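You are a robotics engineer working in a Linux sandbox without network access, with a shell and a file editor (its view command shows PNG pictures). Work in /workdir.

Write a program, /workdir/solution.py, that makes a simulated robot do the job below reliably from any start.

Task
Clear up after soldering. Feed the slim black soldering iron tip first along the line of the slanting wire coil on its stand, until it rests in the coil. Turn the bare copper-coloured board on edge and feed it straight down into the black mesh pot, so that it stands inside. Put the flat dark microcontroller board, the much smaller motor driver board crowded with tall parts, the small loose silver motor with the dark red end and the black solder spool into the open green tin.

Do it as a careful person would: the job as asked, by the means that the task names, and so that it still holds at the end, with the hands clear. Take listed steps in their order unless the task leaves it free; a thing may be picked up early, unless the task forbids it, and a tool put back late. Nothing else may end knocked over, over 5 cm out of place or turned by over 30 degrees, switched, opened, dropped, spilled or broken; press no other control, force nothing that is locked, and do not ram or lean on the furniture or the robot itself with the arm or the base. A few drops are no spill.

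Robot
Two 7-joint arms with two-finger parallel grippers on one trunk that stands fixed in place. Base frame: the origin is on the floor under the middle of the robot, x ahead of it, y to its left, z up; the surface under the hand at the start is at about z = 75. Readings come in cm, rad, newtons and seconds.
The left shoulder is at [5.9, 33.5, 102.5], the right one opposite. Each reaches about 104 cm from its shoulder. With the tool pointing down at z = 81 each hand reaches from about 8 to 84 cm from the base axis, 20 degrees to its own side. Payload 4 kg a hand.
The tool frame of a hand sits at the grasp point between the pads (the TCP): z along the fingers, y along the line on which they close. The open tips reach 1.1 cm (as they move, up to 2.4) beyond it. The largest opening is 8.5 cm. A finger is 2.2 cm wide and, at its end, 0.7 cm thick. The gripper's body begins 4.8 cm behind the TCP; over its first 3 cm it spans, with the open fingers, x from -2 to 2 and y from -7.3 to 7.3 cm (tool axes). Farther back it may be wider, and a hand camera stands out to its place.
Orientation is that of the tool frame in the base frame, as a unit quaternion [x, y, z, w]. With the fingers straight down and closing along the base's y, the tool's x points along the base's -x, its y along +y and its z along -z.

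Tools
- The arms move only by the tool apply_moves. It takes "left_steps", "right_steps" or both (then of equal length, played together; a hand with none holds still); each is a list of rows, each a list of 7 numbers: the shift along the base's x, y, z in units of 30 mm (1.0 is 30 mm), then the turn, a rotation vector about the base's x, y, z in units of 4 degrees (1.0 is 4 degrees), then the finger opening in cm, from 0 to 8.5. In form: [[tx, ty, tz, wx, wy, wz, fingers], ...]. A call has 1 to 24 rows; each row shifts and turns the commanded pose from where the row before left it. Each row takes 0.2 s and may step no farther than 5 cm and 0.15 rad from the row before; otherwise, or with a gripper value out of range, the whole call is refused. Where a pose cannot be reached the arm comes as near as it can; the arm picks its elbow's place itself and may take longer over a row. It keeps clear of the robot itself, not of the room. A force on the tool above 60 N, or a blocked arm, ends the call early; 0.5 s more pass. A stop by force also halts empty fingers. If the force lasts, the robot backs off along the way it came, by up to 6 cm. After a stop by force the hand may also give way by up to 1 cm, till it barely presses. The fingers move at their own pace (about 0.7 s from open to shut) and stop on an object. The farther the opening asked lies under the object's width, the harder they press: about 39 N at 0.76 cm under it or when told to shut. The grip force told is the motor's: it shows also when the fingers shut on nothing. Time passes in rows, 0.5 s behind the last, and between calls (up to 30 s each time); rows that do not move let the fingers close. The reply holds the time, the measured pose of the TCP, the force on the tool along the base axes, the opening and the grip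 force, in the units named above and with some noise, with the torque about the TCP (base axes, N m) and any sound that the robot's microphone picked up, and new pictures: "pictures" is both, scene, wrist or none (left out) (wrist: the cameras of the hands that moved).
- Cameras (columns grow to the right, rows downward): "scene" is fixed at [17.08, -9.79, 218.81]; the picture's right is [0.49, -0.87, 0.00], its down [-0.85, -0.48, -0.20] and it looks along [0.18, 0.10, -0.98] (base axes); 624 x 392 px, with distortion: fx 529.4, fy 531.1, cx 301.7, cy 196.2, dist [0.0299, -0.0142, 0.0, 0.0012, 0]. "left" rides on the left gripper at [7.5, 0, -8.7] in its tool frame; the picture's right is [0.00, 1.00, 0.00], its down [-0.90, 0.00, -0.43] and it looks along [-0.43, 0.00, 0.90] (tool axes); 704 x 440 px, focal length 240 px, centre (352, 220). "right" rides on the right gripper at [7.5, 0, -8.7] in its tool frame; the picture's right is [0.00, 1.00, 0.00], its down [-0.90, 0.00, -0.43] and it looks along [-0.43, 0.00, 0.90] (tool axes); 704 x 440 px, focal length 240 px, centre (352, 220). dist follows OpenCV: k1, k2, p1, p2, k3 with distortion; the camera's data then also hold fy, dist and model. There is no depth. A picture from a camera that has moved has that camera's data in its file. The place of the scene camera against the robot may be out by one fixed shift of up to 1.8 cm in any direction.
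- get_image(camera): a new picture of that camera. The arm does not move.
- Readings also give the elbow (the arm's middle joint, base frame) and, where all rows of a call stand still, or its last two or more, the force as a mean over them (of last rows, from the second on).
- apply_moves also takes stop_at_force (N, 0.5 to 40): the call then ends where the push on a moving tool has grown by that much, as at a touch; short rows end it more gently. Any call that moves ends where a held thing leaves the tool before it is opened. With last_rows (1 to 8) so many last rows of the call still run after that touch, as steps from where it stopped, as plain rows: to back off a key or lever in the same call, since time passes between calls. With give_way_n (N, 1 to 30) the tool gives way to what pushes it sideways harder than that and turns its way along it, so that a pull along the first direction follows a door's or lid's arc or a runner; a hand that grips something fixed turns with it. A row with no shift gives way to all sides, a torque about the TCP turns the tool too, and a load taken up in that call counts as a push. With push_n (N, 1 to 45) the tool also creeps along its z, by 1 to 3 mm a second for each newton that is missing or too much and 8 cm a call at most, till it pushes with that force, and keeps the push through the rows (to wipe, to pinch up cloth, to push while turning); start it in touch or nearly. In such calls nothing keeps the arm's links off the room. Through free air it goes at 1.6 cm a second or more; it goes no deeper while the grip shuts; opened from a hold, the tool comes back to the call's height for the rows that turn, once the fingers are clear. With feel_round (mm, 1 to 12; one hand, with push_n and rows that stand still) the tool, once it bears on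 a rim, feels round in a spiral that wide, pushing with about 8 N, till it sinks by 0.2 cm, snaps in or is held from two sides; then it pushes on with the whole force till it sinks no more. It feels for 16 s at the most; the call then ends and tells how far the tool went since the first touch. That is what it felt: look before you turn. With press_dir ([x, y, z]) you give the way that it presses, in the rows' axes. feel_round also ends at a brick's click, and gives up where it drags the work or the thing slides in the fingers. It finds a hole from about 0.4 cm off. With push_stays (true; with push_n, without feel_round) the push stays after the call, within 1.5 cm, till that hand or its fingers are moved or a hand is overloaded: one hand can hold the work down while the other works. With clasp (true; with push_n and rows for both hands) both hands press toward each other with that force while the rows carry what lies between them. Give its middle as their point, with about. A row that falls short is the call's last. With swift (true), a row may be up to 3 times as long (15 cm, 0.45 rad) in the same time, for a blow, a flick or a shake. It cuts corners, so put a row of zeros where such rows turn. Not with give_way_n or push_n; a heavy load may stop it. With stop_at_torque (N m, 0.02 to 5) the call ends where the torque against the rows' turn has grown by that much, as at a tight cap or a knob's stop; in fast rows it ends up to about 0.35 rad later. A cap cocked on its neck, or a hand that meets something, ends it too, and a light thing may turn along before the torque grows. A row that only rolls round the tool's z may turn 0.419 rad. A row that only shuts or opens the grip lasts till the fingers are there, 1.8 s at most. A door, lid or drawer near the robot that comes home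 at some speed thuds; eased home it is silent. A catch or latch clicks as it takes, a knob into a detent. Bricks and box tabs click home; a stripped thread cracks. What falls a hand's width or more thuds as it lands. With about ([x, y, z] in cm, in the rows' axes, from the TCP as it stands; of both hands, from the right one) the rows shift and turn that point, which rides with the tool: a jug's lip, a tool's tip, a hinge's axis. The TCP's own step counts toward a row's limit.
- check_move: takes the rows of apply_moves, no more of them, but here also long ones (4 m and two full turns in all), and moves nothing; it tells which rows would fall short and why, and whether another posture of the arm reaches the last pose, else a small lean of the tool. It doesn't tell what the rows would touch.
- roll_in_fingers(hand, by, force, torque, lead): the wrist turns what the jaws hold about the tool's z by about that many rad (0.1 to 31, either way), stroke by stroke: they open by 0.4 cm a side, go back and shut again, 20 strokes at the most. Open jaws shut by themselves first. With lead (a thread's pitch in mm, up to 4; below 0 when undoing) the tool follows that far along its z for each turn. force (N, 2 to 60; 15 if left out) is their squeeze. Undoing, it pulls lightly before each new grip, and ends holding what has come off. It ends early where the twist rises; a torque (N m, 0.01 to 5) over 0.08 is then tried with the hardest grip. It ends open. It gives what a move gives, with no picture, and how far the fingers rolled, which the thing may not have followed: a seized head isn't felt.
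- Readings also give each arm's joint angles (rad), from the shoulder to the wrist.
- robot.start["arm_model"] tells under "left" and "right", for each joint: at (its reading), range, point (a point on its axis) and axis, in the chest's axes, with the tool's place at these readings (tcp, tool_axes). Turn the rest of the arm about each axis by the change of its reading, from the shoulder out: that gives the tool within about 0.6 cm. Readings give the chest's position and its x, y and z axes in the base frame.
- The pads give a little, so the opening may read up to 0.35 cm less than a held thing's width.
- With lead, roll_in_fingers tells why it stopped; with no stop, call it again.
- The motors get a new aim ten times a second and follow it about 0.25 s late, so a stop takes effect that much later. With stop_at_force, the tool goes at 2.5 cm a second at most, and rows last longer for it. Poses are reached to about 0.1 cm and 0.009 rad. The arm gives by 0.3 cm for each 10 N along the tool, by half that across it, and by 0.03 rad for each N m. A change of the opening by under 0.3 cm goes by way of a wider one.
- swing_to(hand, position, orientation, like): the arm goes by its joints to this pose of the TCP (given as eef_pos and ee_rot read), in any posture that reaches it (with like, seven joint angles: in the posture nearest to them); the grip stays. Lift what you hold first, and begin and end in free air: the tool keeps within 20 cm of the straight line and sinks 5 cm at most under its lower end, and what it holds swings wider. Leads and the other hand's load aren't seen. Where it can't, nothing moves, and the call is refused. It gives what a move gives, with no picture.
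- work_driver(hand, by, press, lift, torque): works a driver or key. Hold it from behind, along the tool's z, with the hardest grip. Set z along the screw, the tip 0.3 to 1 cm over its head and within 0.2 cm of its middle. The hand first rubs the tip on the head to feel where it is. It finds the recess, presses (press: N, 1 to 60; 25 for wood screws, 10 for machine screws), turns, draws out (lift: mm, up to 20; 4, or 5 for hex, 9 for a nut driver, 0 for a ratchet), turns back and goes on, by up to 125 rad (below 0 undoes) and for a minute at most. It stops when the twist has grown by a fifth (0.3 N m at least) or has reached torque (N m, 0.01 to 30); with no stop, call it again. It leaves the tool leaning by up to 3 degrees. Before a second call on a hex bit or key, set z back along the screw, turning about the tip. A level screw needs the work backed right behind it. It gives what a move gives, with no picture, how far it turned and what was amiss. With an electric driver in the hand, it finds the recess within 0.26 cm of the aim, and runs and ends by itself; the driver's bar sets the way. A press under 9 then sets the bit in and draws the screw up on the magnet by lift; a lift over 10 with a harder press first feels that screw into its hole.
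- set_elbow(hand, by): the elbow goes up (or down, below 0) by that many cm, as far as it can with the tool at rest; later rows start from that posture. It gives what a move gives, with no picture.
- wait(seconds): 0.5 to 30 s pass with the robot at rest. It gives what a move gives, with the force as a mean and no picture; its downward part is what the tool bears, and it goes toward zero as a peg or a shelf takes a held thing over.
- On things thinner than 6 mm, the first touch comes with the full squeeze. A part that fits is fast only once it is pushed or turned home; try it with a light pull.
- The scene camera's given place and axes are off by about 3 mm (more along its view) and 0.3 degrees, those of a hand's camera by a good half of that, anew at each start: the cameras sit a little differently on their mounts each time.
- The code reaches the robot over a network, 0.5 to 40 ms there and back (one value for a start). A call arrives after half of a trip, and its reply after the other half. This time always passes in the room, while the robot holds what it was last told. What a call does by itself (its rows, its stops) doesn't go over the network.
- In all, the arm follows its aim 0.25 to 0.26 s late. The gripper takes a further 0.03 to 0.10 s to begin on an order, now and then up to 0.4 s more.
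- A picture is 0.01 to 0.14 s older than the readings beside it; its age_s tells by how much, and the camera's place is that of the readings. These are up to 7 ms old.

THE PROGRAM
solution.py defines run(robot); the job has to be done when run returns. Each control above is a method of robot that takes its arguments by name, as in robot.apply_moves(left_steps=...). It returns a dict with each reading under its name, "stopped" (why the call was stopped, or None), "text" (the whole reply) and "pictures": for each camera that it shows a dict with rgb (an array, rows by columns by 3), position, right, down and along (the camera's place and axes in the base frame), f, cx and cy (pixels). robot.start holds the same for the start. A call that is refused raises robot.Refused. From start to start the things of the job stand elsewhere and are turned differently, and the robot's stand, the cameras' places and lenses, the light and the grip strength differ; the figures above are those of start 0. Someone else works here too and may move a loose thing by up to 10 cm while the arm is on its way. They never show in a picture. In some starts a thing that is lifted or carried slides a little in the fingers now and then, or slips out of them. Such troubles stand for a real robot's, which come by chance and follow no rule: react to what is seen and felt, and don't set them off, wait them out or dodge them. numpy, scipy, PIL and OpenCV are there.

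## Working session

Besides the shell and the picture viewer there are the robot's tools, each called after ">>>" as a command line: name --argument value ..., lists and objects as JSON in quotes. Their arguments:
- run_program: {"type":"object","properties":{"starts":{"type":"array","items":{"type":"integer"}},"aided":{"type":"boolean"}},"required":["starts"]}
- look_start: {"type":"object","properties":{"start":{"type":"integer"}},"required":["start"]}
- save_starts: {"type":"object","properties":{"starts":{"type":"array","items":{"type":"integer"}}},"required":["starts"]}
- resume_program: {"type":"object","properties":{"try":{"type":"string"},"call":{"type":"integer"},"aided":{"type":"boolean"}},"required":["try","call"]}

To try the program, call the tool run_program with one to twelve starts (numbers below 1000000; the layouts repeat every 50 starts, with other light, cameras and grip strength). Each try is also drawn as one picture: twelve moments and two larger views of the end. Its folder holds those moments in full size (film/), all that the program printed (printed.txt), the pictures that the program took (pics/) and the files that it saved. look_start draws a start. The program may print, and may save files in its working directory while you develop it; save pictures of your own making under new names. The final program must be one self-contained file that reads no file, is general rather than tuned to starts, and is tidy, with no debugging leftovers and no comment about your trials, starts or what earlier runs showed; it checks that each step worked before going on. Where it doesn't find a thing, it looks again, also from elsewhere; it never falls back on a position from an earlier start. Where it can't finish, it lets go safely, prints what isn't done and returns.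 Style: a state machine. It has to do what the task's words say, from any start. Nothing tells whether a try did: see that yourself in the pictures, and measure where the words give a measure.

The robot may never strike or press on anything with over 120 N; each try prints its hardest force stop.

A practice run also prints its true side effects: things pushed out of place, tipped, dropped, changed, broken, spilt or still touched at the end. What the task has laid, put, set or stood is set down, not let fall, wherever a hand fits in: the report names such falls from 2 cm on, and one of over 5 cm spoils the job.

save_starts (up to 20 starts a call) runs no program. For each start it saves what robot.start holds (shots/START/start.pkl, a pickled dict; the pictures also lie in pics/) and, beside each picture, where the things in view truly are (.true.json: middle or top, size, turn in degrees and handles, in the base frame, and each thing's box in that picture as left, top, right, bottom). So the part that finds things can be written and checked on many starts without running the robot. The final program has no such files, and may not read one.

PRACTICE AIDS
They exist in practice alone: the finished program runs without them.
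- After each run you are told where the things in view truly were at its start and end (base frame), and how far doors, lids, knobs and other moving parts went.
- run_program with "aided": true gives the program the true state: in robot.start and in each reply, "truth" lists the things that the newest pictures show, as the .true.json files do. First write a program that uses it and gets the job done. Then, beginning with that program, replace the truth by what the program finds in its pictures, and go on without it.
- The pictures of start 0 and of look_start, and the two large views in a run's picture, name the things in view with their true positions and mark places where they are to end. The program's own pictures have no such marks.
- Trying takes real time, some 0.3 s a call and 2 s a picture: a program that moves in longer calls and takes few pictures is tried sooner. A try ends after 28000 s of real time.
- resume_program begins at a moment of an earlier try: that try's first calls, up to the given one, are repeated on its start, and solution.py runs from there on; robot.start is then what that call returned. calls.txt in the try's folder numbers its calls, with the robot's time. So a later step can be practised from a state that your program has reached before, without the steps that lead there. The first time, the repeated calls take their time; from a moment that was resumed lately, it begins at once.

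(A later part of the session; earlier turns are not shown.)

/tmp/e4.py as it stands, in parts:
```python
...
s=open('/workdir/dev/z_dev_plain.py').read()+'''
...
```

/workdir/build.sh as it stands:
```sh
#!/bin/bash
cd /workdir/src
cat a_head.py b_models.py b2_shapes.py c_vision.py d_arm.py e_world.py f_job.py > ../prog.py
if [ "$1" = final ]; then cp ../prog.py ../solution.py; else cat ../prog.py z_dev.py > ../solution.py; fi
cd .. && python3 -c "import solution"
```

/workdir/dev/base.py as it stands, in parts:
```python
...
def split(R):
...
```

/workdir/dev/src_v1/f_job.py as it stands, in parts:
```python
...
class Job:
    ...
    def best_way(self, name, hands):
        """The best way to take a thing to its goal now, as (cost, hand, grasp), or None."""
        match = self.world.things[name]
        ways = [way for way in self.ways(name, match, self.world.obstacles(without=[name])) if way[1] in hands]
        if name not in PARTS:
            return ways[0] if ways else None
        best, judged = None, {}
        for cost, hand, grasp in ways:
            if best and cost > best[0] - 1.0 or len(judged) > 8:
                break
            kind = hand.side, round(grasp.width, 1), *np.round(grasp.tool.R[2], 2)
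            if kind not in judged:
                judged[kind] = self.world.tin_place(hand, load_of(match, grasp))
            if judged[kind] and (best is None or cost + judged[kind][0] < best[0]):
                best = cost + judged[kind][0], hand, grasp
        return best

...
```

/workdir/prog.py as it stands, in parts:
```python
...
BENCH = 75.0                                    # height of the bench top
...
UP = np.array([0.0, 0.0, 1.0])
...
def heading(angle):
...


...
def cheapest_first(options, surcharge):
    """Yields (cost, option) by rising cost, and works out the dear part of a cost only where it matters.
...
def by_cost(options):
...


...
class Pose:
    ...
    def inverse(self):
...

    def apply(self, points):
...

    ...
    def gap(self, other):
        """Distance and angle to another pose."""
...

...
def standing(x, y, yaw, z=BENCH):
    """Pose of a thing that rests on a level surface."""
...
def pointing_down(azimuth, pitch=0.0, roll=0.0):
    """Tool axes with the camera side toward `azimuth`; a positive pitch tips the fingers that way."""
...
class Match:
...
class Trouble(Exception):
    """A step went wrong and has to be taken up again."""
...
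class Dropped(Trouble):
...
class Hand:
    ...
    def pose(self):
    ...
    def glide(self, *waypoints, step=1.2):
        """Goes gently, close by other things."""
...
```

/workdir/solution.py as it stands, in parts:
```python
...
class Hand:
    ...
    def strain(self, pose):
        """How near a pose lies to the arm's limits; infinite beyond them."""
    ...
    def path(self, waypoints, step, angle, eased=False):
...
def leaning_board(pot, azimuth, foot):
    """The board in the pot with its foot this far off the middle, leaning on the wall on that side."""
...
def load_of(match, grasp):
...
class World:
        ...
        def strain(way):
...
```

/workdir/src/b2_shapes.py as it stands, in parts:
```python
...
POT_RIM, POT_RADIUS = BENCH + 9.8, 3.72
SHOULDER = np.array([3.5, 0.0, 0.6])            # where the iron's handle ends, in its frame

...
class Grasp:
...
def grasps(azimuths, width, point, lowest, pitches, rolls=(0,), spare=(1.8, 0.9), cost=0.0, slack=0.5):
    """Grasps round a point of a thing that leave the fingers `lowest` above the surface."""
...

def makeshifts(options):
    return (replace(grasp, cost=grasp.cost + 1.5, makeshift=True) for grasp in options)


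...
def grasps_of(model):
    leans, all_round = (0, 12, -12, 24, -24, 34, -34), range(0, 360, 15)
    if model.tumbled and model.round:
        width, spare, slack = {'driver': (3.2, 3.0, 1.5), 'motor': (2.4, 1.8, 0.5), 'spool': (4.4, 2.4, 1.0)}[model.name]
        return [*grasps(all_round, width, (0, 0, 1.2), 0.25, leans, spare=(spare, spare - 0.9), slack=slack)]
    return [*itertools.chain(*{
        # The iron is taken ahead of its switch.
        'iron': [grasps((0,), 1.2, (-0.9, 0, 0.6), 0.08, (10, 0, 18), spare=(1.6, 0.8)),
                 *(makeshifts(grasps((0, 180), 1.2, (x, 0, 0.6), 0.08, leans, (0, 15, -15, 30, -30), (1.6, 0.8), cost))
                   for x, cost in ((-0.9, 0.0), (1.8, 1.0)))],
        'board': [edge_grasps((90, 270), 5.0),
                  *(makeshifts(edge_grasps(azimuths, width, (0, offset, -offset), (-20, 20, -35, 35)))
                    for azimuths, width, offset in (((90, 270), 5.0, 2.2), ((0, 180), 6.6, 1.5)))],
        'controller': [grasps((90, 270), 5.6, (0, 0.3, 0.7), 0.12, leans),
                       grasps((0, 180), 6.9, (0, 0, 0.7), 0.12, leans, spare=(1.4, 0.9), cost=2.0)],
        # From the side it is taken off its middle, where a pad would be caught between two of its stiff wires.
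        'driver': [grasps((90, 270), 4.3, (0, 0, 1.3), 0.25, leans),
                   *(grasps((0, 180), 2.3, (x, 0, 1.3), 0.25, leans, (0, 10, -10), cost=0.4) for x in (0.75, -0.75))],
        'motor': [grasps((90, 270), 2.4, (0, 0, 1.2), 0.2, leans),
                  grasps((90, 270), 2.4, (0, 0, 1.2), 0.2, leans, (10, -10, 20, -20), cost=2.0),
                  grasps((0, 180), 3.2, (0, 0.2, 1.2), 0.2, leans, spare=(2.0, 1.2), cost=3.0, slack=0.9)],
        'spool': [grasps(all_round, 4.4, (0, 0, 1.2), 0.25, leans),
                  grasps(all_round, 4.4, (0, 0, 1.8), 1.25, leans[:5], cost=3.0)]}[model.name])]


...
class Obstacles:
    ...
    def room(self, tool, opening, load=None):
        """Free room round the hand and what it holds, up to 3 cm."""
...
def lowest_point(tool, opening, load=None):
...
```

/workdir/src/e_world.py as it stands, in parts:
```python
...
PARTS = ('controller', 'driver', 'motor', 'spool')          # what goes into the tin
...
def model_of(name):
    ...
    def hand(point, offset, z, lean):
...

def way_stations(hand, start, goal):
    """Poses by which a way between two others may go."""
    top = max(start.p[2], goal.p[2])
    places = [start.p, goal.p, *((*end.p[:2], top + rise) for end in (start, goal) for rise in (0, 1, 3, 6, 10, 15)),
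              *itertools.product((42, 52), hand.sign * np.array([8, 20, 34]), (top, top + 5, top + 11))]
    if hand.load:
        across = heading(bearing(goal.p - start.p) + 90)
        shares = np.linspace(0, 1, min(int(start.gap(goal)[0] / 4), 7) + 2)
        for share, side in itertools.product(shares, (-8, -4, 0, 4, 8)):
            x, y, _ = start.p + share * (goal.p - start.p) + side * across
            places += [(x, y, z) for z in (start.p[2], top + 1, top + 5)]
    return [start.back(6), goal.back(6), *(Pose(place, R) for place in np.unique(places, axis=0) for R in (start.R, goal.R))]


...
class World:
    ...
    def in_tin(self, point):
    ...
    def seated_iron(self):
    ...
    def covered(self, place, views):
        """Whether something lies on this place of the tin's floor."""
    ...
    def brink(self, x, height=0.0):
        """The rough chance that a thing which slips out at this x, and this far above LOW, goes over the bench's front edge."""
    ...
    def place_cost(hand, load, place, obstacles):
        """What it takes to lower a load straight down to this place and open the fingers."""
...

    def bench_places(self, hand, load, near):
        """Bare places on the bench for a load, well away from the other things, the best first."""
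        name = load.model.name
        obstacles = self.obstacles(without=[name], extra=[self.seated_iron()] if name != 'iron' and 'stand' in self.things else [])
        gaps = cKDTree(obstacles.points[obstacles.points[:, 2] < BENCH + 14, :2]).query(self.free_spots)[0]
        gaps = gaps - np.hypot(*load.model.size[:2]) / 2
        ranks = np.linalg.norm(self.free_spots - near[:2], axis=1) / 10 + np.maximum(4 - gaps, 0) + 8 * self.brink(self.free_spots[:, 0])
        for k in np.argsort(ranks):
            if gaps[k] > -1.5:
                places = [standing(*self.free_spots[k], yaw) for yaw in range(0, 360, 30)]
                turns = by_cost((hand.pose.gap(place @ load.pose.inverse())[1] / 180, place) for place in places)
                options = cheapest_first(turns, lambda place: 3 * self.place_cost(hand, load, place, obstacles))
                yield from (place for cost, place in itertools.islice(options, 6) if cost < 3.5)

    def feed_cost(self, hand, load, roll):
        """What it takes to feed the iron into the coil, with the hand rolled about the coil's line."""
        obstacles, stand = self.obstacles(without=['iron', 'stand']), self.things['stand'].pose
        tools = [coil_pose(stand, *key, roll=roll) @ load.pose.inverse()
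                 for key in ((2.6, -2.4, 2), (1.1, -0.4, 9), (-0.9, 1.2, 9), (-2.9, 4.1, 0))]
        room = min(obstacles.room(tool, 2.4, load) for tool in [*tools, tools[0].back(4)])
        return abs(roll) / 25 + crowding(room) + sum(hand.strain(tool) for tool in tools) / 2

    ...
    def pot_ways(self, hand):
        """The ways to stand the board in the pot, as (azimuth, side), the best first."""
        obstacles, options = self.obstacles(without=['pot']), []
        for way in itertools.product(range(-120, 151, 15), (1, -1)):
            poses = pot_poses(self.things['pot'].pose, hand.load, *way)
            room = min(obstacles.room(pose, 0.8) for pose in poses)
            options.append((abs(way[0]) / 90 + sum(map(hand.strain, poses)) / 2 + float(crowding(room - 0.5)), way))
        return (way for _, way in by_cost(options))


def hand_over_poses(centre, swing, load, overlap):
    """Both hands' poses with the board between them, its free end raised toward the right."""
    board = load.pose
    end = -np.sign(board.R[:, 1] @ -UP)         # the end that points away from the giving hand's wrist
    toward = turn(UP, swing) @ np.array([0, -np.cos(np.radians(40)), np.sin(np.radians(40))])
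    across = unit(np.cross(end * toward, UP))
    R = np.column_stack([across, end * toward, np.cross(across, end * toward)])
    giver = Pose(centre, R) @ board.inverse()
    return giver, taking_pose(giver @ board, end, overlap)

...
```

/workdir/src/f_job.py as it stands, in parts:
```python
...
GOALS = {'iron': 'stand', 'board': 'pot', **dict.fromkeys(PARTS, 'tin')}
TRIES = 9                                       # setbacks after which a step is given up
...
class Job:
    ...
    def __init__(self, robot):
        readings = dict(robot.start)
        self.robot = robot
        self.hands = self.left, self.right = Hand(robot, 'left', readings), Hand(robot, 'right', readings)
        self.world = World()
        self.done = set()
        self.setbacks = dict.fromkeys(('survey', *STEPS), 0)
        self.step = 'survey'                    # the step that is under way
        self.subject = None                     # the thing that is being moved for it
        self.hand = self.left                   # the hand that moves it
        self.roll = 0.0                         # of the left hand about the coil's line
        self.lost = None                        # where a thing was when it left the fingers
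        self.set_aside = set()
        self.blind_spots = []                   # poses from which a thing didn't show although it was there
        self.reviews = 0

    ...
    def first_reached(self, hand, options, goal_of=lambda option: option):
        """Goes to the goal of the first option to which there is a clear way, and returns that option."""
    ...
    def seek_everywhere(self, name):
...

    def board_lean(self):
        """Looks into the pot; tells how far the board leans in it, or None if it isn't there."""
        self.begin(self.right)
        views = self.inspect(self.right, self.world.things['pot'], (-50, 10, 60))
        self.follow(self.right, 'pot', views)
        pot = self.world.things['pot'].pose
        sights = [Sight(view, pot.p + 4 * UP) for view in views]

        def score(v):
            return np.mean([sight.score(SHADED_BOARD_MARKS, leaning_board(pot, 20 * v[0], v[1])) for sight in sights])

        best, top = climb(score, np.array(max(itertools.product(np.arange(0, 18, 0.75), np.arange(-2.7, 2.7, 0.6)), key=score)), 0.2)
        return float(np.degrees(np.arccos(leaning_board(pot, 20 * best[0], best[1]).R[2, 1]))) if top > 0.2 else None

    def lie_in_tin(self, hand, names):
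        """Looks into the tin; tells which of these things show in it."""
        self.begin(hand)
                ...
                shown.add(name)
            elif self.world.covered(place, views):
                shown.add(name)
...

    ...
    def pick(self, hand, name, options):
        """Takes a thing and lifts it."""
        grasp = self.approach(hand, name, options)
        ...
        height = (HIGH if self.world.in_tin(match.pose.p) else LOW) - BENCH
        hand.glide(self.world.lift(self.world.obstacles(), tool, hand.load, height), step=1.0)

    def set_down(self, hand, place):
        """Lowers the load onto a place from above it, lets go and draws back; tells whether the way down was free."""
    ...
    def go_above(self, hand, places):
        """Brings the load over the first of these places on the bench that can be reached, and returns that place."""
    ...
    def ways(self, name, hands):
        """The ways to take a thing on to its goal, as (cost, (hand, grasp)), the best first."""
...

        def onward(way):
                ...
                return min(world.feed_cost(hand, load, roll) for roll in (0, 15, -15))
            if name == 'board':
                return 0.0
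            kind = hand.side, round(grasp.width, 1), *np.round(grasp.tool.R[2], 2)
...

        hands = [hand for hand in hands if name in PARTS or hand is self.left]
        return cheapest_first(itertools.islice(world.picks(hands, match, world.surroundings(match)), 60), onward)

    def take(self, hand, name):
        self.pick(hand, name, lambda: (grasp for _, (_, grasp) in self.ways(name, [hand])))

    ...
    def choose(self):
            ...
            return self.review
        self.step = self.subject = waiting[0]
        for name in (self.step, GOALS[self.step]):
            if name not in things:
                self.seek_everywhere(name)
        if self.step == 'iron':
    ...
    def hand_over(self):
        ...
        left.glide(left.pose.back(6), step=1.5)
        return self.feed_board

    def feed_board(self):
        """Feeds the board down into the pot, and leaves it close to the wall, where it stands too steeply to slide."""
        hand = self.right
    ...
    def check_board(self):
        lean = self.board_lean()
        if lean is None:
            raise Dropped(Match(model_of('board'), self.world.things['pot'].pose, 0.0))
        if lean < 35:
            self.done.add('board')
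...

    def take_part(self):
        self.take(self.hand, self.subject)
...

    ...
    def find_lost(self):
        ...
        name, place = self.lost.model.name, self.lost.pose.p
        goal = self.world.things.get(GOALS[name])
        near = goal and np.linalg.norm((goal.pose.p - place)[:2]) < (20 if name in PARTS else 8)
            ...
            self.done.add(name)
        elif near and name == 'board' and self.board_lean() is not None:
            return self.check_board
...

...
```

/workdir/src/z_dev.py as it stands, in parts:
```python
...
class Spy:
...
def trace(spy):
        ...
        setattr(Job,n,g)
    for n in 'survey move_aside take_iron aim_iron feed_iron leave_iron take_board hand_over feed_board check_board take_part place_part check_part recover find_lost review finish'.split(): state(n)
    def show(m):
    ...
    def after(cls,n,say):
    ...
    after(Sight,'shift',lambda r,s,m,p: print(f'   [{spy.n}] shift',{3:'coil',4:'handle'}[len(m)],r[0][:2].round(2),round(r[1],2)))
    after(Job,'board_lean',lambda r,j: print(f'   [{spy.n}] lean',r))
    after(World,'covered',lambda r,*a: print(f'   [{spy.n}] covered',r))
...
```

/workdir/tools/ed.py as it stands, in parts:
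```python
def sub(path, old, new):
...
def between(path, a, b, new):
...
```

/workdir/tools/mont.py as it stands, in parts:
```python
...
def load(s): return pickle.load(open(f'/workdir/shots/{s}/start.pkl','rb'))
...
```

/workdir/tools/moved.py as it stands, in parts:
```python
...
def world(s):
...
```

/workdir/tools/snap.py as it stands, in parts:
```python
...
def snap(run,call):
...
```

```bash
cd /workdir; cat tools/res.py; cat > /tmp/e2.py <<'EOF'
from tools.ed import *
sub('b2_shapes.py','''def makeshifts(options):''','''def rim_grasps(azimuths):
    """Pinches of the pot's rim, with the hand leaning so that it can tip the pot far over."""
    for azimuth, side in itertools.product(azimuths, (1, -1)):
        R = pointing_down(azimuth, RIM_PITCH)
        yield Grasp(Pose((POT_RIM - BENCH) * UP + R @ (0, side * POT_RADIUS, -1.2), R), 0.65, 2.4, 0.0)


def makeshifts(options):''')
sub('b2_shapes.py','''SHOULDER = ''','''RIM_PITCH = -45                                 # of a hand that holds the upright pot
SHOULDER = ''')
sub('b2_shapes.py','''        'controller': [grasps((90''','''        'pot': [rim_grasps(all_round)],
        'controller': [grasps((90''')
between('e_world.py','''    def bench_places(''','''    def feed_cost(''','''    def bare_spots(self, obstacles, model, near):
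        """Places on the bench with room for a thing: those well away from the others and from the edge first."""
        gaps = cKDTree(obstacles.points[obstacles.points[:, 2] < BENCH + 14, :2]).query(self.free_spots)[0]
        gaps = gaps - np.hypot(*model.size[:2]) / 2
        ranks = np.linalg.norm(self.free_spots - near[:2], axis=1) / 10 + np.maximum(4 - gaps, 0) + 8 * self.brink(self.free_spots[:, 0])
        return [self.free_spots[k] for k in np.argsort(ranks) if gaps[k] > -1.5]

    def bench_places(self, hand, load, near):
        """Poses in which a load can be put on the bench, the best first."""
        name = load.model.name
        obstacles = self.obstacles(without=[name], extra=[self.seated_iron()] if name != 'iron' and 'stand' in self.things else [])
        for spot in self.bare_spots(obstacles, load.model, near):
            places = [standing(*spot, yaw) for yaw in range(0, 360, 30)]
            turns = by_cost((hand.pose.gap(place @ load.pose.inverse())[1] / 180, place) for place in places)
            options = cheapest_first(turns, lambda place: 3 * self.place_cost(hand, load, place, obstacles))
            yield from (place for cost, place in itertools.islice(options, 6) if cost < 3.5)

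''')
sub('e_world.py','''def way_stations(''','''def pouring_poses(load, spot, azimuth, height):
    """The hand's way with the pot, its mouth this high beside a spot: nearly level, tipped over, and drawn away."""
    mouth = load.pose.apply((POT_RIM - BENCH) * UP)
    keys = [(pointing_down(azimuth, RIM_PITCH + tilt), away) for tilt, away in ((80, 3), (125, 3), (125, 8))]
    return [Pose(np.array([*spot, BENCH + height]) + away * heading(azimuth) - R @ mouth, R) for R, away in keys]


def way_stations(''')
sub('e_world.py','''        return (way for _, way in by_cost(options))
''','''        return (way for _, way in by_cost(options))

    def pourings(self, hand):
        """The ways to tip the board out of the held pot, low over a bare place; the best first."""
        obstacles, options = self.obstacles(), []
        spots = self.bare_spots(obstacles, model_of('board'), np.array([self.front + 16, -15]))[:60]
        for (rank, spot), azimuth, height in itertools.product(enumerate(spots), range(-120, 121, 20), (5.5, 7, 9)):
            poses = pouring_poses(hand.load, spot, azimuth, height)
            options.append((rank / 20 + height / 2 + sum(map(hand.strain, poses)) / 2, poses))
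        return (poses for _, poses in by_cost(options)
                if all(obstacles.room(pose, 1.0, hand.load) > 2.0 and lowest_point(pose, 1.0) > BENCH + 1 for pose in poses))
''')
sub('f_job.py','''        """Takes a thing and lifts it."""''','''        """Takes a thing and lifts it; returns the pose from which it was taken."""''')
sub('f_job.py','''tool, hand.load, height), step=1.0)
''','''tool, hand.load, height), step=1.0)
        return held
''')
sub('f_job.py','''            if name == 'board':
                return 0.0''','''            if name not in PARTS:
                return 0.0''')
sub('f_job.py','''        hands = [hand for hand in hands if name in PARTS or hand is self.left]''','''        hands = [hand for hand in hands if hand is self.left or name not in ('iron', 'board')]''')
sub('f_job.py','''        self.pick(hand, name, lambda: (grasp for _, (_, grasp) in self.ways(name, [hand])))''','''        return self.pick(hand, name, lambda: (grasp for _, (_, grasp) in self.ways(name, [hand])))''')
between('f_job.py','''        if lean < 35:''','''    def take_part(''','''        if lean > 35:
            self.board_slid = True
            raise Trouble('the board has slid down in the pot')
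        self.done.add('board')
        return self.choose

    def take_pot(self):
        """The fingers can't reach a board that has slid down, so it is tipped out and fed in anew."""
        self.pot_place = self.take(self.right, 'pot')
        return self.tip_pot

    def tip_pot(self):
        level, tipped, drawn = self.first_reached(self.right, self.world.pourings(self.right), lambda poses: poses[0])
        self.board_slid = False
        self.lost = Match(model_of('board'), tipped, 0.0)
        self.right.glide(tipped, drawn, Pose(drawn.p + 3 * UP, level.R))
        return self.return_pot

    def return_pot(self):
        self.go_above(self.right, [self.pot_place])
        if not self.set_down(self.right, self.pot_place):
            raise Trouble('the pot met something on its way down')
        return self.check_board

''')
sub('f_job.py','''        self.set_aside = set()
''','''        self.board_slid = False                 # whether it lies slanting in the pot
        self.pot_place = None                   # where the pot belongs while it is carried
        self.set_aside = set()
''')
sub('f_job.py','''        self.step = self.subject = waiting[0]
''','''        self.step = self.subject = waiting[0]
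        if self.step == 'board' and self.board_slid and 'pot' in things:
            return self.take_pot
''')
sub('f_job.py','''            raise Dropped(Match(model_of('board'), self.world.things['pot'].pose, 0.0))''','''            raise Dropped(self.lost or Match(model_of('board'), self.world.things['pot'].pose, 0.0))''')
sub('f_job.py','''            elif self.world.covered(place, views):''','''            elif self.world.in_tin(place) and self.world.covered(place, views):''')
EOF
python3 -c "exec(open('/tmp/e2.py').read())"; sed -i 's/check_board take_part/check_board take_pot tip_pot return_pot take_part/' src/z_dev.py dev/z_dev_plain.py; ./build.sh; grep -n "def between" -B2 -A8 tools/ed.py; tail -12 runs/050_start352/log.txt | cut -c1-150; tail -15 runs/050_start352/calls.txt | cut -c1-100
```

```text
# python3 -m tools.res RUN CALL [STATE] [EXTRA.py]: build solution.py for resuming
import sys,pickle,os,glob,subprocess,numpy as np
run,call=sys.argv[1],int(sys.argv[2]); state=sys.argv[3] if len(sys.argv)>3 and sys.argv[3]!='-' else None
if os.path.exists(run+'/snaps.pkl'):
    n,s=pickle.load(open(run+'/snaps.pkl','rb'))[call]; state=state or n
else:
    L=[e for f in sorted(glob.glob(run+'/log*.pkl')) for e in pickle.load(open(f,'rb'))]
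    e=[x for x in L if x['n']>call][0]; cl,sp=pickle.load(open(run+'/clutter.pkl','rb')); hands={}
    for side in('left','right'):
        x=[x for x in L if x['cam']==side][-1]; ld=e['load'] if e['cam']==side else None
        hands[side]=dict(mount=x['mount'],colour=x['colour'],load=ld,aim=max(0,ld[3]-1.2) if ld else 3.0)
    s=dict(things=e['things'],clutter=cl,spots=sp,done=set(),step=e['subject'],subject=e['subject'],hand=e['cam'],hands=hands)
s['clutter']=s['clutter'].astype(np.float16)
subprocess.run('./build.sh',check=True)
with open('solution.py','a') as f:
    f.write(f'\nRESUME=({call},{state!r},{pickle.dumps(s)!r})\n')
    for x in sys.argv[4:]: f.write(open(x).read())
print('resume',run,call,state)
3-    path='/workdir/src/'+path
4-    s=open(path).read(); assert s.count(old)==1, (path, old[:60], s.count(old)); open(path,'w').write(s.replace(old,new))
5:def between(path, a, b, new):
6-    path='/workdir/src/'+path
7-    s=open(path).read(); assert s.count(a)==1,(path,a,s.count(a)); i=s.index(a); j=s.index(b,i+1) if b else len(s); open(path,'w').write(s[:i]+new+s[j:])
   [129] HELD board off [-0.04  0.05  0.01] 0.1 w 0.16 z 81.5
   [129] fingers left 6.45 w6.48 g0.0 F[-0.3, -0.4, 0.0] p[ 52.03 -20.81  83.56] z[ 0.   -0.87 -0.5 ] az-90
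[130] feed_board board/board t=151.7 cpu=24
   [137] spot r2.5 v1 pot#2 0.62 seen 0.80 [ 39.21 -47.7   75.  ] 0 err [ 0.11 -0.1 ] 0.3
   TRUTH copper perfboard [39.2, -48.4, 88.6] -> [39.1, -47.6, 77.4] -177.0 143
   SOUND 0.0], [0.0, 0.0, 1.0]] heard: thud
   [140] fingers right 0.80 w0.8 g0.1 F[-0.3, -1.2, 0.2] p[ 39.22 -48.05  93.14] z[ 0.   -0.08 -1.  ] az0
   [141] fingers right 0.80 w0.8 g0.0 F[0.2, 0.4, 0.2] p[ 39.22 -48.05  93.14] z[ 0.   -0.08 -1.  ] az0
   [151] spot r2.5 v3 pot#2 0.58 seen 0.99 [ 39.24 -47.71  75.  ] 2 err [ 0.14 -0.11] 0.2
   [151] lean 56.59076349911799
END copper perfboard [39.1, -47.6, 77.4] -177.0 143
END cordless soldering iron [38.8, -8.8, 75.6] -90.0 90
137 165.6 s get_image
138 166.6 s apply_moves
139 167.5 s apply_moves
140 168.6 s apply_moves
141 169.7 s apply_moves
142 171.0 s apply_moves
143 171.0 s check_move
144 173.7 s apply_moves
145 173.7 s get_image
146 173.8 s check_move
147 176.7 s apply_moves
148 176.7 s get_image
149 176.7 s check_move
150 179.2 s apply_moves
151 179.2 s get_image
```

```bash
cd /workdir; cat > /tmp/e3.py <<'EOF'
from tools.ed import *
sub('f_job.py','''    def board_lean(self):
        """Looks into the pot; tells how far the board leans in it, or None if it isn't there."""''','''    def board_in_pot(self):
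        """Looks whether the board is in the pot, and notes whether it has slid down there."""''')
sub('f_job.py','''        return float(np.degrees(np.arccos(leaning_board(pot, 20 * best[0], best[1]).R[2, 1]))) if top > 0.2 else None
''','''        lean = np.degrees(np.arccos(leaning_board(pot, 20 * best[0], best[1]).R[2, 1]))
        self.board_slid = top > 0.2 and lean > 35
        return top > 0.2
''')
between('f_job.py','''        lean = self.board_lean()''','''        self.done.add('board')''','''        if not self.board_in_pot():
            raise Dropped(Match(model_of('board'), self.world.things['pot'].pose, 0.0))
        if self.board_slid:
            raise Trouble('the board has slid down in the pot')
''')
sub('f_job.py','''        self.board_slid = False
        self.lost = Match(model_of('board'), tipped, 0.0)''','''        self.lost = Match(model_of('board'), tipped, 0.0)''')
sub('f_job.py','''            raise Trouble('the pot met something on its way down')
        return self.check_board''','''            raise Trouble('the pot met something on its way down')
        return self.find_lost if self.lost else self.choose''')
sub('f_job.py','''        elif near and name == 'board' and self.board_lean() is not None:''','''        elif name == 'board' and (near or self.board_slid) and self.board_in_pot():''')
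sub('f_job.py','''            return self.feed_board
        for hand in self.hands:''','''            return self.feed_board
        if self.right.load and self.right.load.model.name == 'pot' and self.setbacks['board'] < TRIES:
            return self.return_pot
        for hand in self.hands:''')
sub('f_job.py','''self.world.things.get(GOALS[name])''','''self.world.things.get(GOALS.get(name))''')
sub('f_job.py','''        if self.step == 'board' and self.board_slid and 'pot' in things:
            return self.take_pot
        for name in (self.step, GOALS[self.step]):
            if name not in things:
                self.seek_everywhere(name)
''','''        if GOALS[self.step] not in things:
            self.seek_everywhere(GOALS[self.step])
        if self.step == 'board' and self.board_slid:
            return self.take_pot
        if self.step not in things:
            self.seek_everywhere(self.step)
''')
sub('z_dev.py','''after(Job,'board_lean',lambda r,j: print(f'   [{spy.n}] lean',r))''','''after(Job,'board_in_pot',lambda r,j: print(f'   [{spy.n}] lean',r,j.board_slid))''')
EOF
python3 -c "exec(open('/tmp/e3.py').read())"; cp src/z_dev.py dev/z_dev_plain.py
cat > tools/respot.py <<'EOF'
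# python3 -m tools.respot START: resume after the drop in run 050
import sys,pickle,subprocess,numpy as np
run='runs/050_start'+sys.argv[1]; sn=pickle.load(open(run+'/snaps.pkl','rb')); n,s=sn[max(sn)]
call=int(open(run+'/calls.txt').read().strip().split('\n')[-1].split()[0])
s['hands']['right']['load']=None; s['hands']['right']['aim']=0.8; s['hand']='right'
s['clutter']=s['clutter'].astype(np.float16)
subprocess.run('./build.sh',check=True)
with open('solution.py','a') as f:
    f.write(f'\nRESUME=({call},"slid",{pickle.dumps(s)!r})\n')
    f.write('def _s(self):\n    self.board_slid=True\n    return self.choose\nJob.slid=_s\nJob.review=lambda self: None\nWorld.plausible=lambda s,m: True\n')
print('resume',run,call)
EOF
./build.sh; cat > /tmp/p1.py <<'EOF'
import sys,time,glob; sys.path.insert(0,'/workdir')
from tools.snap import *
for run in sorted(glob.glob('runs/050_start*')+glob.glob('runs/049_start*')+glob.glob('runs/04[2345]_start*')):
    try: sn=pickle.load(open(run+'/snaps.pkl','rb'))
    except Exception: continue
    ks=[k for k in sn if sn[k][0]=='feed_board']
    if not ks: continue
    j=snap(run[5:],ks[-1]); h=j.right; h.load=None; w=j.world; pot=w.things['pot']; t=time.time()
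    way=next(j.ways('pot',[h]),None)
    if not way: print(run,'no grasp',pot.pose.p); continue
    g=way[1][1]; tool=pot.pose@g.tool; h.load=S.load_of(pot,g); del w.things['pot']
    P=next(w.pourings(h),None)
    print(run[5:],pot.pose.p[:2].round(),'cost %.1f az %.0f'%(way[0],h.azimuth(tool)),'side',np.sign(h.load.pose.p[1]),P and (P[1].p.round(1),round(h.azimuth(P[1])),[round(h.strain(p),1) for p in P]),'%.1fs'%(time.time()-t))
EOF
python3 /tmp/p1.py | cut -c1-150 | head -64
```

```text
042_start112 [ 56. -47.] cost 0.5 az 78 side -1.0 (array([ 47. , -22. ,  80.7]), -40, [0.0, 0.2, 0.0]) 0.6s
042_start113 [ 60. -36.] cost 0.5 az 91 side -1.0 (array([ 54.4, -22.1,  80.7]), -20, [0.0, 0.0, 0.0]) 0.6s
042_start118 [ 61. -45.] cost 0.5 az 79 side 1.0 (array([ 59. , -13.1,  80.7]), -20, [0.0, 0.0, 0.0]) 0.6s
042_start119 [ 51. -25.] cost 0.5 az 94 side -1.0 (array([ 57. , -28. ,  80.7]), -40, [0.0, 0.0, 0.0]) 0.6s
042_start121 [ 66. -18.] cost 0.5 az 123 side 1.0 (array([55.7, -4.6, 82.2]), 60, [0.0, 0.0, 0.0]) 0.6s
042_start122 [ 58. -45.] cost 0.5 az 77 side 1.0 (array([ 44.7, -13.6,  80.7]), 80, [0.0, 0.1, 0.0]) 0.6s
042_start123 [ 46. -42.] cost 0.5 az 61 side 1.0 (array([ 55. , -21.1,  80.7]), -20, [0.0, 0.0, 0.0]) 0.6s
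042_start124 [ 46. -19.] cost 0.5 az 105 side -1.0 (array([ 56.4, -18.1,  80.7]), -20, [0.0, 0.0, 0.0]) 0.6s
042_start125 [ 51. -47.] cost 0.5 az 61 side 1.0 (array([ 49. , -21.1,  80.7]), -20, [0.0, 0.0, 0.0]) 0.6s
042_start126 [ 55. -46.] cost 0.5 az 65 side 1.0 (array([ 59. , -13.1,  80.7]), -20, [0.0, 0.0, 0.0]) 0.7s
043_start127 [ 54. -34.] cost 0.5 az 77 side 1.0 (array([ 55. , -13.1,  80.7]), -20, [0.0, 0.0, 0.0]) 0.7s
043_start128 [ 53. -31.] cost 0.5 az 79 side 1.0 (array([ 55. , -13.1,  80.7]), -20, [0.0, 0.0, 0.0]) 0.7s
043_start130 [ 52. -15.] cost 0.5 az 105 side 1.0 (array([46.4,  4.1, 80.7]), 20, [0.1, 0.0, 0.0]) 0.6s
043_start131 [ 56. -43.] cost 0.5 az 79 side -1.0 (array([ 56.4, -20.1,  80.7]), -20, [0.0, 0.0, 0.0]) 0.7s
043_start133 [ 62. -53.] cost 0.5 az 77 side 1.0 (array([ 53.8, -18.3,  80.7]), -40, [0.0, 0.1, 0.0]) 0.7s
043_start134 [ 61. -46.] cost 0.5 az 77 side 1.0 (array([ 48.7, -17.6,  80.7]), 80, [0.0, 0.2, 0.1]) 0.7s
043_start135 [ 46. -47.] cost 0.5 az 53 side 1.0 (array([ 55. , -13.1,  80.7]), -20, [0.0, 0.0, 0.0]) 0.6s
043_start136 [ 59. -50.] cost 0.5 az 77 side 1.0 (array([ 61.8, -12.3,  80.7]), 0, [0.2, 0.0, 0.0]) 0.7s
043_start137 [ 64. -23.] cost 0.5 az 110 side 1.0 (array([ 59. , -19.1,  80.7]), -20, [0.0, 0.0, 0.0]) 0.7s
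043_start138 [ 51. -43.] cost 0.5 az 65 side 1.0 (array([ 61. , -17.1,  80.7]), -20, [0.0, 0.0, 0.0]) 0.7s
044_start129 [ 70. -55.] cost 0.5 az 92 side 1.0 (array([ 59. , -13.1,  80.7]), -20, [0.0, 0.0, 0.0]) 0.7s
044_start130 [ 52. -15.] cost 0.5 az 109 side -1.0 (array([ 52.4, -16.1,  80.7]), -20, [0.0, 0.0, 0.0]) 0.6s
044_start132 [ 52. -31.] cost 0.5 az 78 side 1.0 (array([ 49. , -21.1,  80.7]), -20, [0.0, 0.0, 0.0]) 0.7s
044_start139 [ 68. -49.] cost 0.5 az 92 side 1.0 (array([ 54.7, -13.6,  80.7]), 80, [0.0, 0.1, 0.0]) 0.7s
044_start150 [ 56. -43.] cost 0.5 az 79 side -1.0 (array([ 56.4, -26.1,  80.7]), -20, [0.0, 0.0, 0.0]) 0.6s
044_start151 [ 56. -51.] cost 0.5 az 63 side 1.0 (array([ 54.7, -13.6,  80.7]), 80, [0.0, 0.1, 0.0]) 0.6s
044_start152 [ 39. -48.] cost 0.5 az 48 side -1.0 (array([ 50.4, -22.1,  80.7]), -20, [0.0, 0.0, 0.0]) 0.7s
044_start153 [ 57. -52.] cost 0.5 az 65 side 1.0 (array([ 55.8, -12.3,  80.7]), 0, [0.0, 0.0, 0.0]) 0.7s
044_start154 [ 48. -36.] cost 0.5 az 77 side -1.0 (array([ 50.4, -22.1,  80.7]), -20, [0.0, 0.0, 0.0]) 0.6s
044_start156 [ 55. -32.] cost 0.5 az 91 side -1.0 (array([ 56.4, -20.1,  80.7]), -20, [0.0, 0.0, 0.0]) 0.6s
045_start200 [ 57. -43.] cost 0.5 az 76 side 1.0 (array([ 55. , -18. ,  80.7]), 40, [0.0, 0.2, 0.0]) 0.6s
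045_start202 [ 39. -48.] cost 0.5 az 50 side -1.0 (array([ 50.4, -22.1,  80.7]), -20, [0.0, 0.0, 0.0]) 0.6s
045_start207 [ 56. -51.] cost 0.5 az 63 side 1.0 (array([ 54.7, -15.6,  80.7]), 80, [0.0, 0.1, 0.0]) 0.6s
045_start208 [ 53. -42.] cost 0.5 az 78 side -1.0 (array([ 54.4, -22.1,  80.7]), -20, [0.0, 0.0, 0.0]) 0.6s
045_start211 [ 70. -42.] cost 0.5 az 93 side 1.0 (array([53.7, -4.6, 80.7]), 60, [0.0, 0.0, 0.0]) 0.6s
045_start214 [ 56. -28.] cost 0.5 az 92 side -1.0 (array([ 59. , -22. ,  80.7]), -40, [0.0, 0.0, 0.0]) 0.6s
045_start222 [ 57. -45.] cost 0.5 az 77 side 1.0 (array([ 44.7, -13.6,  80.7]), 80, [0.0, 0.1, 0.0]) 0.6s
045_start229 [ 70. -55.] cost 0.5 az -131 side -1.0 (array([ 59. , -22. ,  80.7]), -40, [0.0, 0.0, 0.0]) 0.6s
045_start230 [ 52. -15.] cost 0.5 az 107 side -1.0 (array([ 56. , -10.9,  80.7]), 80, [0.0, 0.0, 0.0]) 0.5s
045_start237 [ 64. -23.] cost 0.5 az 107 side 1.0 (array([ 59. , -19.1,  80.7]), -20, [0.0, 0.0, 0.0]) 0.6s
049_start211 [ 70. -42.] cost 0.5 az 93 side 1.0 (array([53.7, -4.6, 80.7]), 60, [0.0, 0.0, 0.0]) 0.5s
049_start251 [ 56. -51.] cost 0.5 az 77 side -1.0 (array([ 59. , -22. ,  80.7]), -40, [0.0, 0.0, 0.0]) 0.6s
049_start253 [ 57. -52.] cost 0.5 az 78 side -1.0 (array([ 56.4, -20.1,  80.7]), -20, [0.0, 0.0, 0.0]) 0.6s
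049_start255 [ 52. -28.] cost 0.5 az 93 side -1.0 (array([ 54.4, -20.1,  80.7]), -20, [0.0, 0.0, 0.0]) 0.6s
049_start259 [ 61. -20.] cost 0.5 az 108 side 1.0 (array([ 54.7, -13.6,  80.7]), 80, [0.0, 0.1, 0.0]) 0.6s
049_start263 [ 60. -36.] cost 0.5 az 89 side 1.0 (array([ 48.7, -13.6,  80.7]), 80, [0.0, 0.1, 0.0]) 0.6s
049_start266 [ 47. -24.] cost 0.5 az 93 side -1.0 (array([ 50.4, -18.1,  80.7]), -20, [0.0, 0.0, 0.0]) 0.6s
049_start270 [ 61. -52.] cost 0.5 az 79 side 1.0 (array([ 59.8, -20.3,  80.7]), -40, [0.0, 0.0, 0.0]) 0.6s
049_start274 [ 46. -19.] cost 0.5 az 105 side -1.0 (array([ 56.4, -18.1,  80.7]), -20, [0.0, 0.0, 0.0]) 0.6s
049_start281 [ 56. -43.] cost 0.5 az 81 side -1.0 (array([ 56.4, -20.1,  80.7]), -20, [0.0, 0.0, 0.0]) 0.6s
050_start351 [ 56. -51.] cost 0.5 az 63 side 1.0 (array([ 59.8, -14.3,  80.7]), 0, [0.2, 0.0, 0.0]) 0.6s
050_start352 [ 39. -48.] cost 0.5 az 46 side -1.0 (array([ 50.4, -22.1,  80.7]), -20, [0.0, 0.0, 0.0]) 0.6s
050_start354 [ 47. -36.] cost 0.5 az 74 side -1.0 (array([ 50.4, -22.1,  80.7]), -20, [0.0, 0.0, 0.0]) 0.6s
050_start356 [ 55. -32.] cost 0.5 az 91 side -1.0 (array([ 56.4, -20.1,  80.7]), -20, [0.0, 0.0, 0.0]) 0.6s
050_start357 [ 56. -51.] cost 0.5 az 62 side 1.0 (array([ 59.8, -14.3,  80.7]), 0, [0.2, 0.0, 0.0]) 0.6s
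050_start358 [ 53. -42.] cost 0.5 az 68 side 1.0 (array([ 55.8, -14.3,  80.7]), 0, [0.1, 0.2, 0.0]) 0.6s
050_start360 [ 61. -21.] cost 0.5 az 105 side 1.0 (array([ 55.8, -14.3,  80.7]), 0, [0.1, 0.2, 0.0]) 0.6s
050_start362 [ 56. -47.] cost 0.5 az 77 side -1.0 (array([ 48.4, -26.1,  80.7]), -20, [0.0, 0.0, 0.0]) 0.6s
050_start364 [ 56. -28.] cost 0.5 az 92 side -1.0 (array([ 59. , -22. ,  80.7]), -40, [0.0, 0.0, 0.0]) 0.6s
050_start365 [ 57. -30.] cost 0.5 az 92 side -1.0 (array([ 59. , -20. ,  80.7]), -40, [0.0, 0.0, 0.0]) 0.6s
```

```bash
cd /workdir; cat > /tmp/e4.py <<'EOF'
from tools.ed import *
sub('e_world.py','''    def pourings(self, hand):
        """The ways to tip the board out of the held pot, low over a bare place; the best first."""
        obstacles, options = self.obstacles(), []
        spots = self.bare_spots(obstacles, model_of('board'), np.array([self.front + 16, -15]))[:60]''','''    def pourings(self, hand, place):
        """The ways to tip the board out of the held pot, low over the bench and away from the pot's place; the best first."""
        obstacles, afterwards, options = self.obstacles(), self.obstacles(extra=[Match(hand.load.model, place, 1.0)]), []
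        spots = self.bare_spots(afterwards, model_of('board'), np.array([self.front + 16, -15]))[:60]''')
sub('f_job.py','''        level, tipped, drawn = self.first_reached(self.right, self.world.pourings(self.right), lambda poses: poses[0])''','''        ways = self.world.pourings(self.right, self.pot_place)
        level, tipped, drawn = self.first_reached(self.right, ways, lambda poses: poses[0])''')
EOF
python3 -c "exec(open('/tmp/e4.py').read())"; python3 -m tools.respot 354
```

```text
resume runs/050_start354 151
```

>>> resume_program --try "050_start354" --call 151 --aided true

```text
start 354: the program ran to its end; ended at 352 s after 116 calls; force stops 0; side effects: none; picture: runs/051_start354/film.png
truly, at the start (base frame, cm): cordless soldering iron middle [38.8, -8.8, 75.6], turned -90.0 degrees; iron stand coil top [57.0, -6.0, 76.2], turned -90.0 degrees; copper perfboard middle [49.1, -18.2, 75.1], turned 101.0 degrees; pen pot top [47.5, -36.3, 75.4], turned 94.0 degrees; microcontroller board middle [39.3, 0.5, 75.7], turned 88.0 degrees; battery tin top [50.1, 19.6, 75.4], turned 89.0 degrees; motor driver board middle [67.5, 20.0, 76.4], turned -64.0 degrees; small brushed motor middle [51.9, 33.3, 76.2], turned 112.0 degrees; solder spool middle [47.9, 45.2, 76.7], turned -61.0 degrees; battery tin middle [50.1, 19.6, 77.5], turned 89.0 degrees; iron power switch middle [35.8, -8.0, 75.3], slid to 0.0 (shut 0.0, open 0.6); earphone splitter middle [66.6, 32.4, 75.3], turned 165.0 degrees; iron stand middle [57.0, -8.0, 78.2], turned -90.0 degrees; pen pot middle [47.5, -36.3, 79.9], turned 94.0 degrees; transmitter power switch middle [74.6, 13.9, 81.0], slid to 0.0 (shut 0.0, open 0.8); anticlockwise propeller middle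 [63.9, 58.5, 98.0], turned -90.0 degrees
truly, at the end (base frame, cm): cordless soldering iron middle [38.8, -8.8, 75.6], turned -90.0 degrees; iron stand coil top [57.0, -6.0, 76.2], turned -90.0 degrees; copper perfboard middle [47.6, -37.6, 78.6], turned -180.0 degrees; pen pot top [47.5, -35.9, 75.4], turned 90.0 degrees; microcontroller board middle [39.3, 0.5, 75.7], turned 88.0 degrees; battery tin top [50.1, 19.6, 75.4], turned 89.0 degrees; motor driver board middle [67.5, 20.0, 76.4], turned -64.0 degrees; small brushed motor middle [51.9, 33.3, 76.2], turned 112.0 degrees; solder spool middle [47.9, 45.2, 76.7], turned -61.0 degrees; pen pot middle [47.5, -35.9, 79.9], turned 90.0 degrees; anticlockwise propeller middle [63.9, 58.5, 98.0], turned -90.0 degrees; bench brush middle [70.0, -46.0, 76.4], turned -80.0 degrees; front left motor middle [63.9, 58.5, 94.8], turned to 0.0 degrees (shut 0.0, open 360.0); data cable middle [67.6, -16.2, 75.3]; iron stand middle [57.0, -8.0, 78.2], turned -90.0 degrees; battery tin middle [50.1, 19.6, 77.5], turned 89.0 degrees
truly, parts that move: iron power switch slides from 0 (shut) to 6 (open) mm: 0 at the start, 0 to 0 on the way, 0 at the end; transmitter power switch slides from 0 (shut) to 8 (open) mm: 0 at the start, 0 to 0 on the way, 0 at the end; front left motor turns from 0 (shut) to 360 (open) degrees: 0 at the start, 0 to 0 on the way, 0 at the end; pitch stick turns from 0 (shut) to 24 (open) degrees: 0 at the start, 0 to 0 on the way, 0 at the end; throttle stick turns from -24 (shut) to 24 (open) degrees: -24 at the start, -24 to -24 on the way, -24 at the end; roll gimbal turns from 0 (shut) to 24 (open) degrees: -0 at the start, -0 to -0 on the way, -0 at the end; kitchen scale tare button slides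 from 0 (shut) to 2 (open) mm: -0 at the start, -0 to -0 on the way, -0 at the end; sprung minus contact slides from 0 (shut) to 5 (open) mm: -0 at the start, -0 to -0 on the way, -0 at the end
setbacks {} done 6 cpu 5
```

```bash
cd /workdir; d=$(ls -d runs/* | tail -1); echo $d; cut -c1-170 $d/log.txt | head -70
```

```text
runs/051_start354
[151] take_pot board/board t=180.4 cpu=0
   [154] spot r2.5 v1 None
   [154] spot r14 v1 None
   [161] spot r2.5 v2 pot#2 0.65 seen 0.99 [ 47.58 -36.08  75.  ] -2 err [0.08 0.22] 0.0
   [164] spot r2.5 v1 None
   [164] spot r14 v1 None
   [167] spot r2.5 v1 None
   [167] spot r14 v1 None
   TRUTH copper perfboard [47.5, -36.3, 77.6] -> [47.7, -36.0, 77.7] 4.0 139
   TRUTH pen pot [47.5, -36.3, 79.9] -> [47.8, -36.0, 79.9] 90.0 1
   [175] fingers right -0.65 w0.66 g23.9 F[0.8, 0.0, 0.6] p[ 51.44 -36.3   85.59] z[-0.19 -0.68 -0.71] az74
   TRUTH copper perfboard [47.7, -36.0, 77.7] -> [47.7, -36.0, 81.7] 4.0 139
   [176] HELD pot off [ 0.    0.02 -0.07] 0.9 w 0.66 z 79.0
[176] tip_pot board/board t=208.3 cpu=1
   TRUTH copper perfboard [47.7, -36.0, 81.7] -> [54.0, -21.8, 80.6] -96.0 22
   TRUTH copper perfboard [54.0, -21.8, 80.6] -> [57.9, -20.8, 76.9] -108.0 10
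   TRUTH copper perfboard [57.9, -20.8, 76.9] -> [49.5, -18.1, 75.1] -116.0 0
[181] return_pot board/board t=228.2 cpu=1
   [183] HELD pot off [-0.12 -0.15 -0.12] -2.2 w 0.66 z 78.4
   [184] HELD pot off [-0.09 -0.15 -0.16] 2.8 w 0.66 z 79.0
   [189] 243.8 right stopped in row 10 (right hand): the force on the tool change p[51.43, -36.21, 85.59] F[0.4, 0.1, 1.4] w0.66
   [190] fingers right 1.26 w1.28 g0.3 F[0.1, 0.0, 0.6] p[ 51.43 -36.21  85.6 ] z[-0.19 -0.68 -0.71] az74
[191] find_lost board/board t=247.6 cpu=2
   [201] spot r2.5 v3 pot#2 0.64 seen 0.99 [ 47.6  -35.75  75.  ] 1 err [0.1  0.15] -0.4
   [201] lean False False
   [214] spot r3 v2 board#1 0.99 seen 0.99 [ 49.61 -18.02  75.  ] 64 err [0.11 0.08] -0.3
[214] take_board board/board t=273.8 cpu=3
   [219] spot r2.5 v1 board#1 0.99 seen 0.97 [ 49.52 -18.07  75.  ] 64 err [0.02 0.03] -0.3
   [222] spot r2.5 v1 board#1 0.99 seen 0.97 [ 49.5  -18.08  75.  ] 64 err [0.   0.02] -0.3
   [228] 291.0 left stopped in row 11 (left hand): the force on the tool changed p[49.95, -18.28, 77.19] F[-0.1, -0.6, 0.7] w5.73
   [230] fingers left 3.70 w4.95 g24.2 F[-1.3, 0.3, 4.9] p[ 49.91 -18.28  77.37] z[ 0.31 -0.15 -0.94] az-26
   [231] HELD board off [ 0.06  0.02 -0.03] -0.2 w 4.95 z 78.7
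[231] hand_over board/board t=294.7 cpu=3
   [241] fingers right 0.00 w0.16 g17.4 F[-0.3, -0.3, 0.8] p[ 47.99 -17.46  84.38] z[-0.    0.76 -0.65] az-0
   [242] HELD board off [-0.   -0.03 -0.01] -0.1 w 0.16 z 81.4
   [242] fingers left 6.45 w6.42 g0.0 F[0.0, -0.6, 0.3] p[ 47.99 -12.88  83.52] z[ 0.   -0.87 -0.5 ] az-90
[243] feed_board board/board t=313.3 cpu=3
   [249] spot r2.5 v1 pot#2 0.64 seen 0.78 [ 47.65 -35.96  75.  ] 1 err [ 0.15 -0.06] -0.1
   [254] 335.2 right stopped in row 20 (right hand): the force on the tool change p[47.64, -36.28, 83.21] F[0.5, -0.3, 0.9] w0.16
   [255] fingers right 0.80 w0.79 g0.2 F[0.8, -0.8, -0.8] p[ 47.68 -36.3   83.22] z[-0.   -0.08 -1.  ] az-0
   TRUTH copper perfboard [47.7, -36.5, 78.7] -> [47.7, -37.4, 78.7] 180.0 81
[258] check_board board/board t=343.0 cpu=4
   [267] spot r2.5 v3 pot#2 0.60 seen 0.99 [ 47.59 -35.75  75.  ] 0 err [0.09 0.15] 0.1
   [267] lean True False
[267] review board/board t=351.6 cpu=4
END copper perfboard [47.6, -37.6, 78.6] -180.0 78
END cordless soldering iron [38.8, -8.8, 75.6] -90.0 90
```

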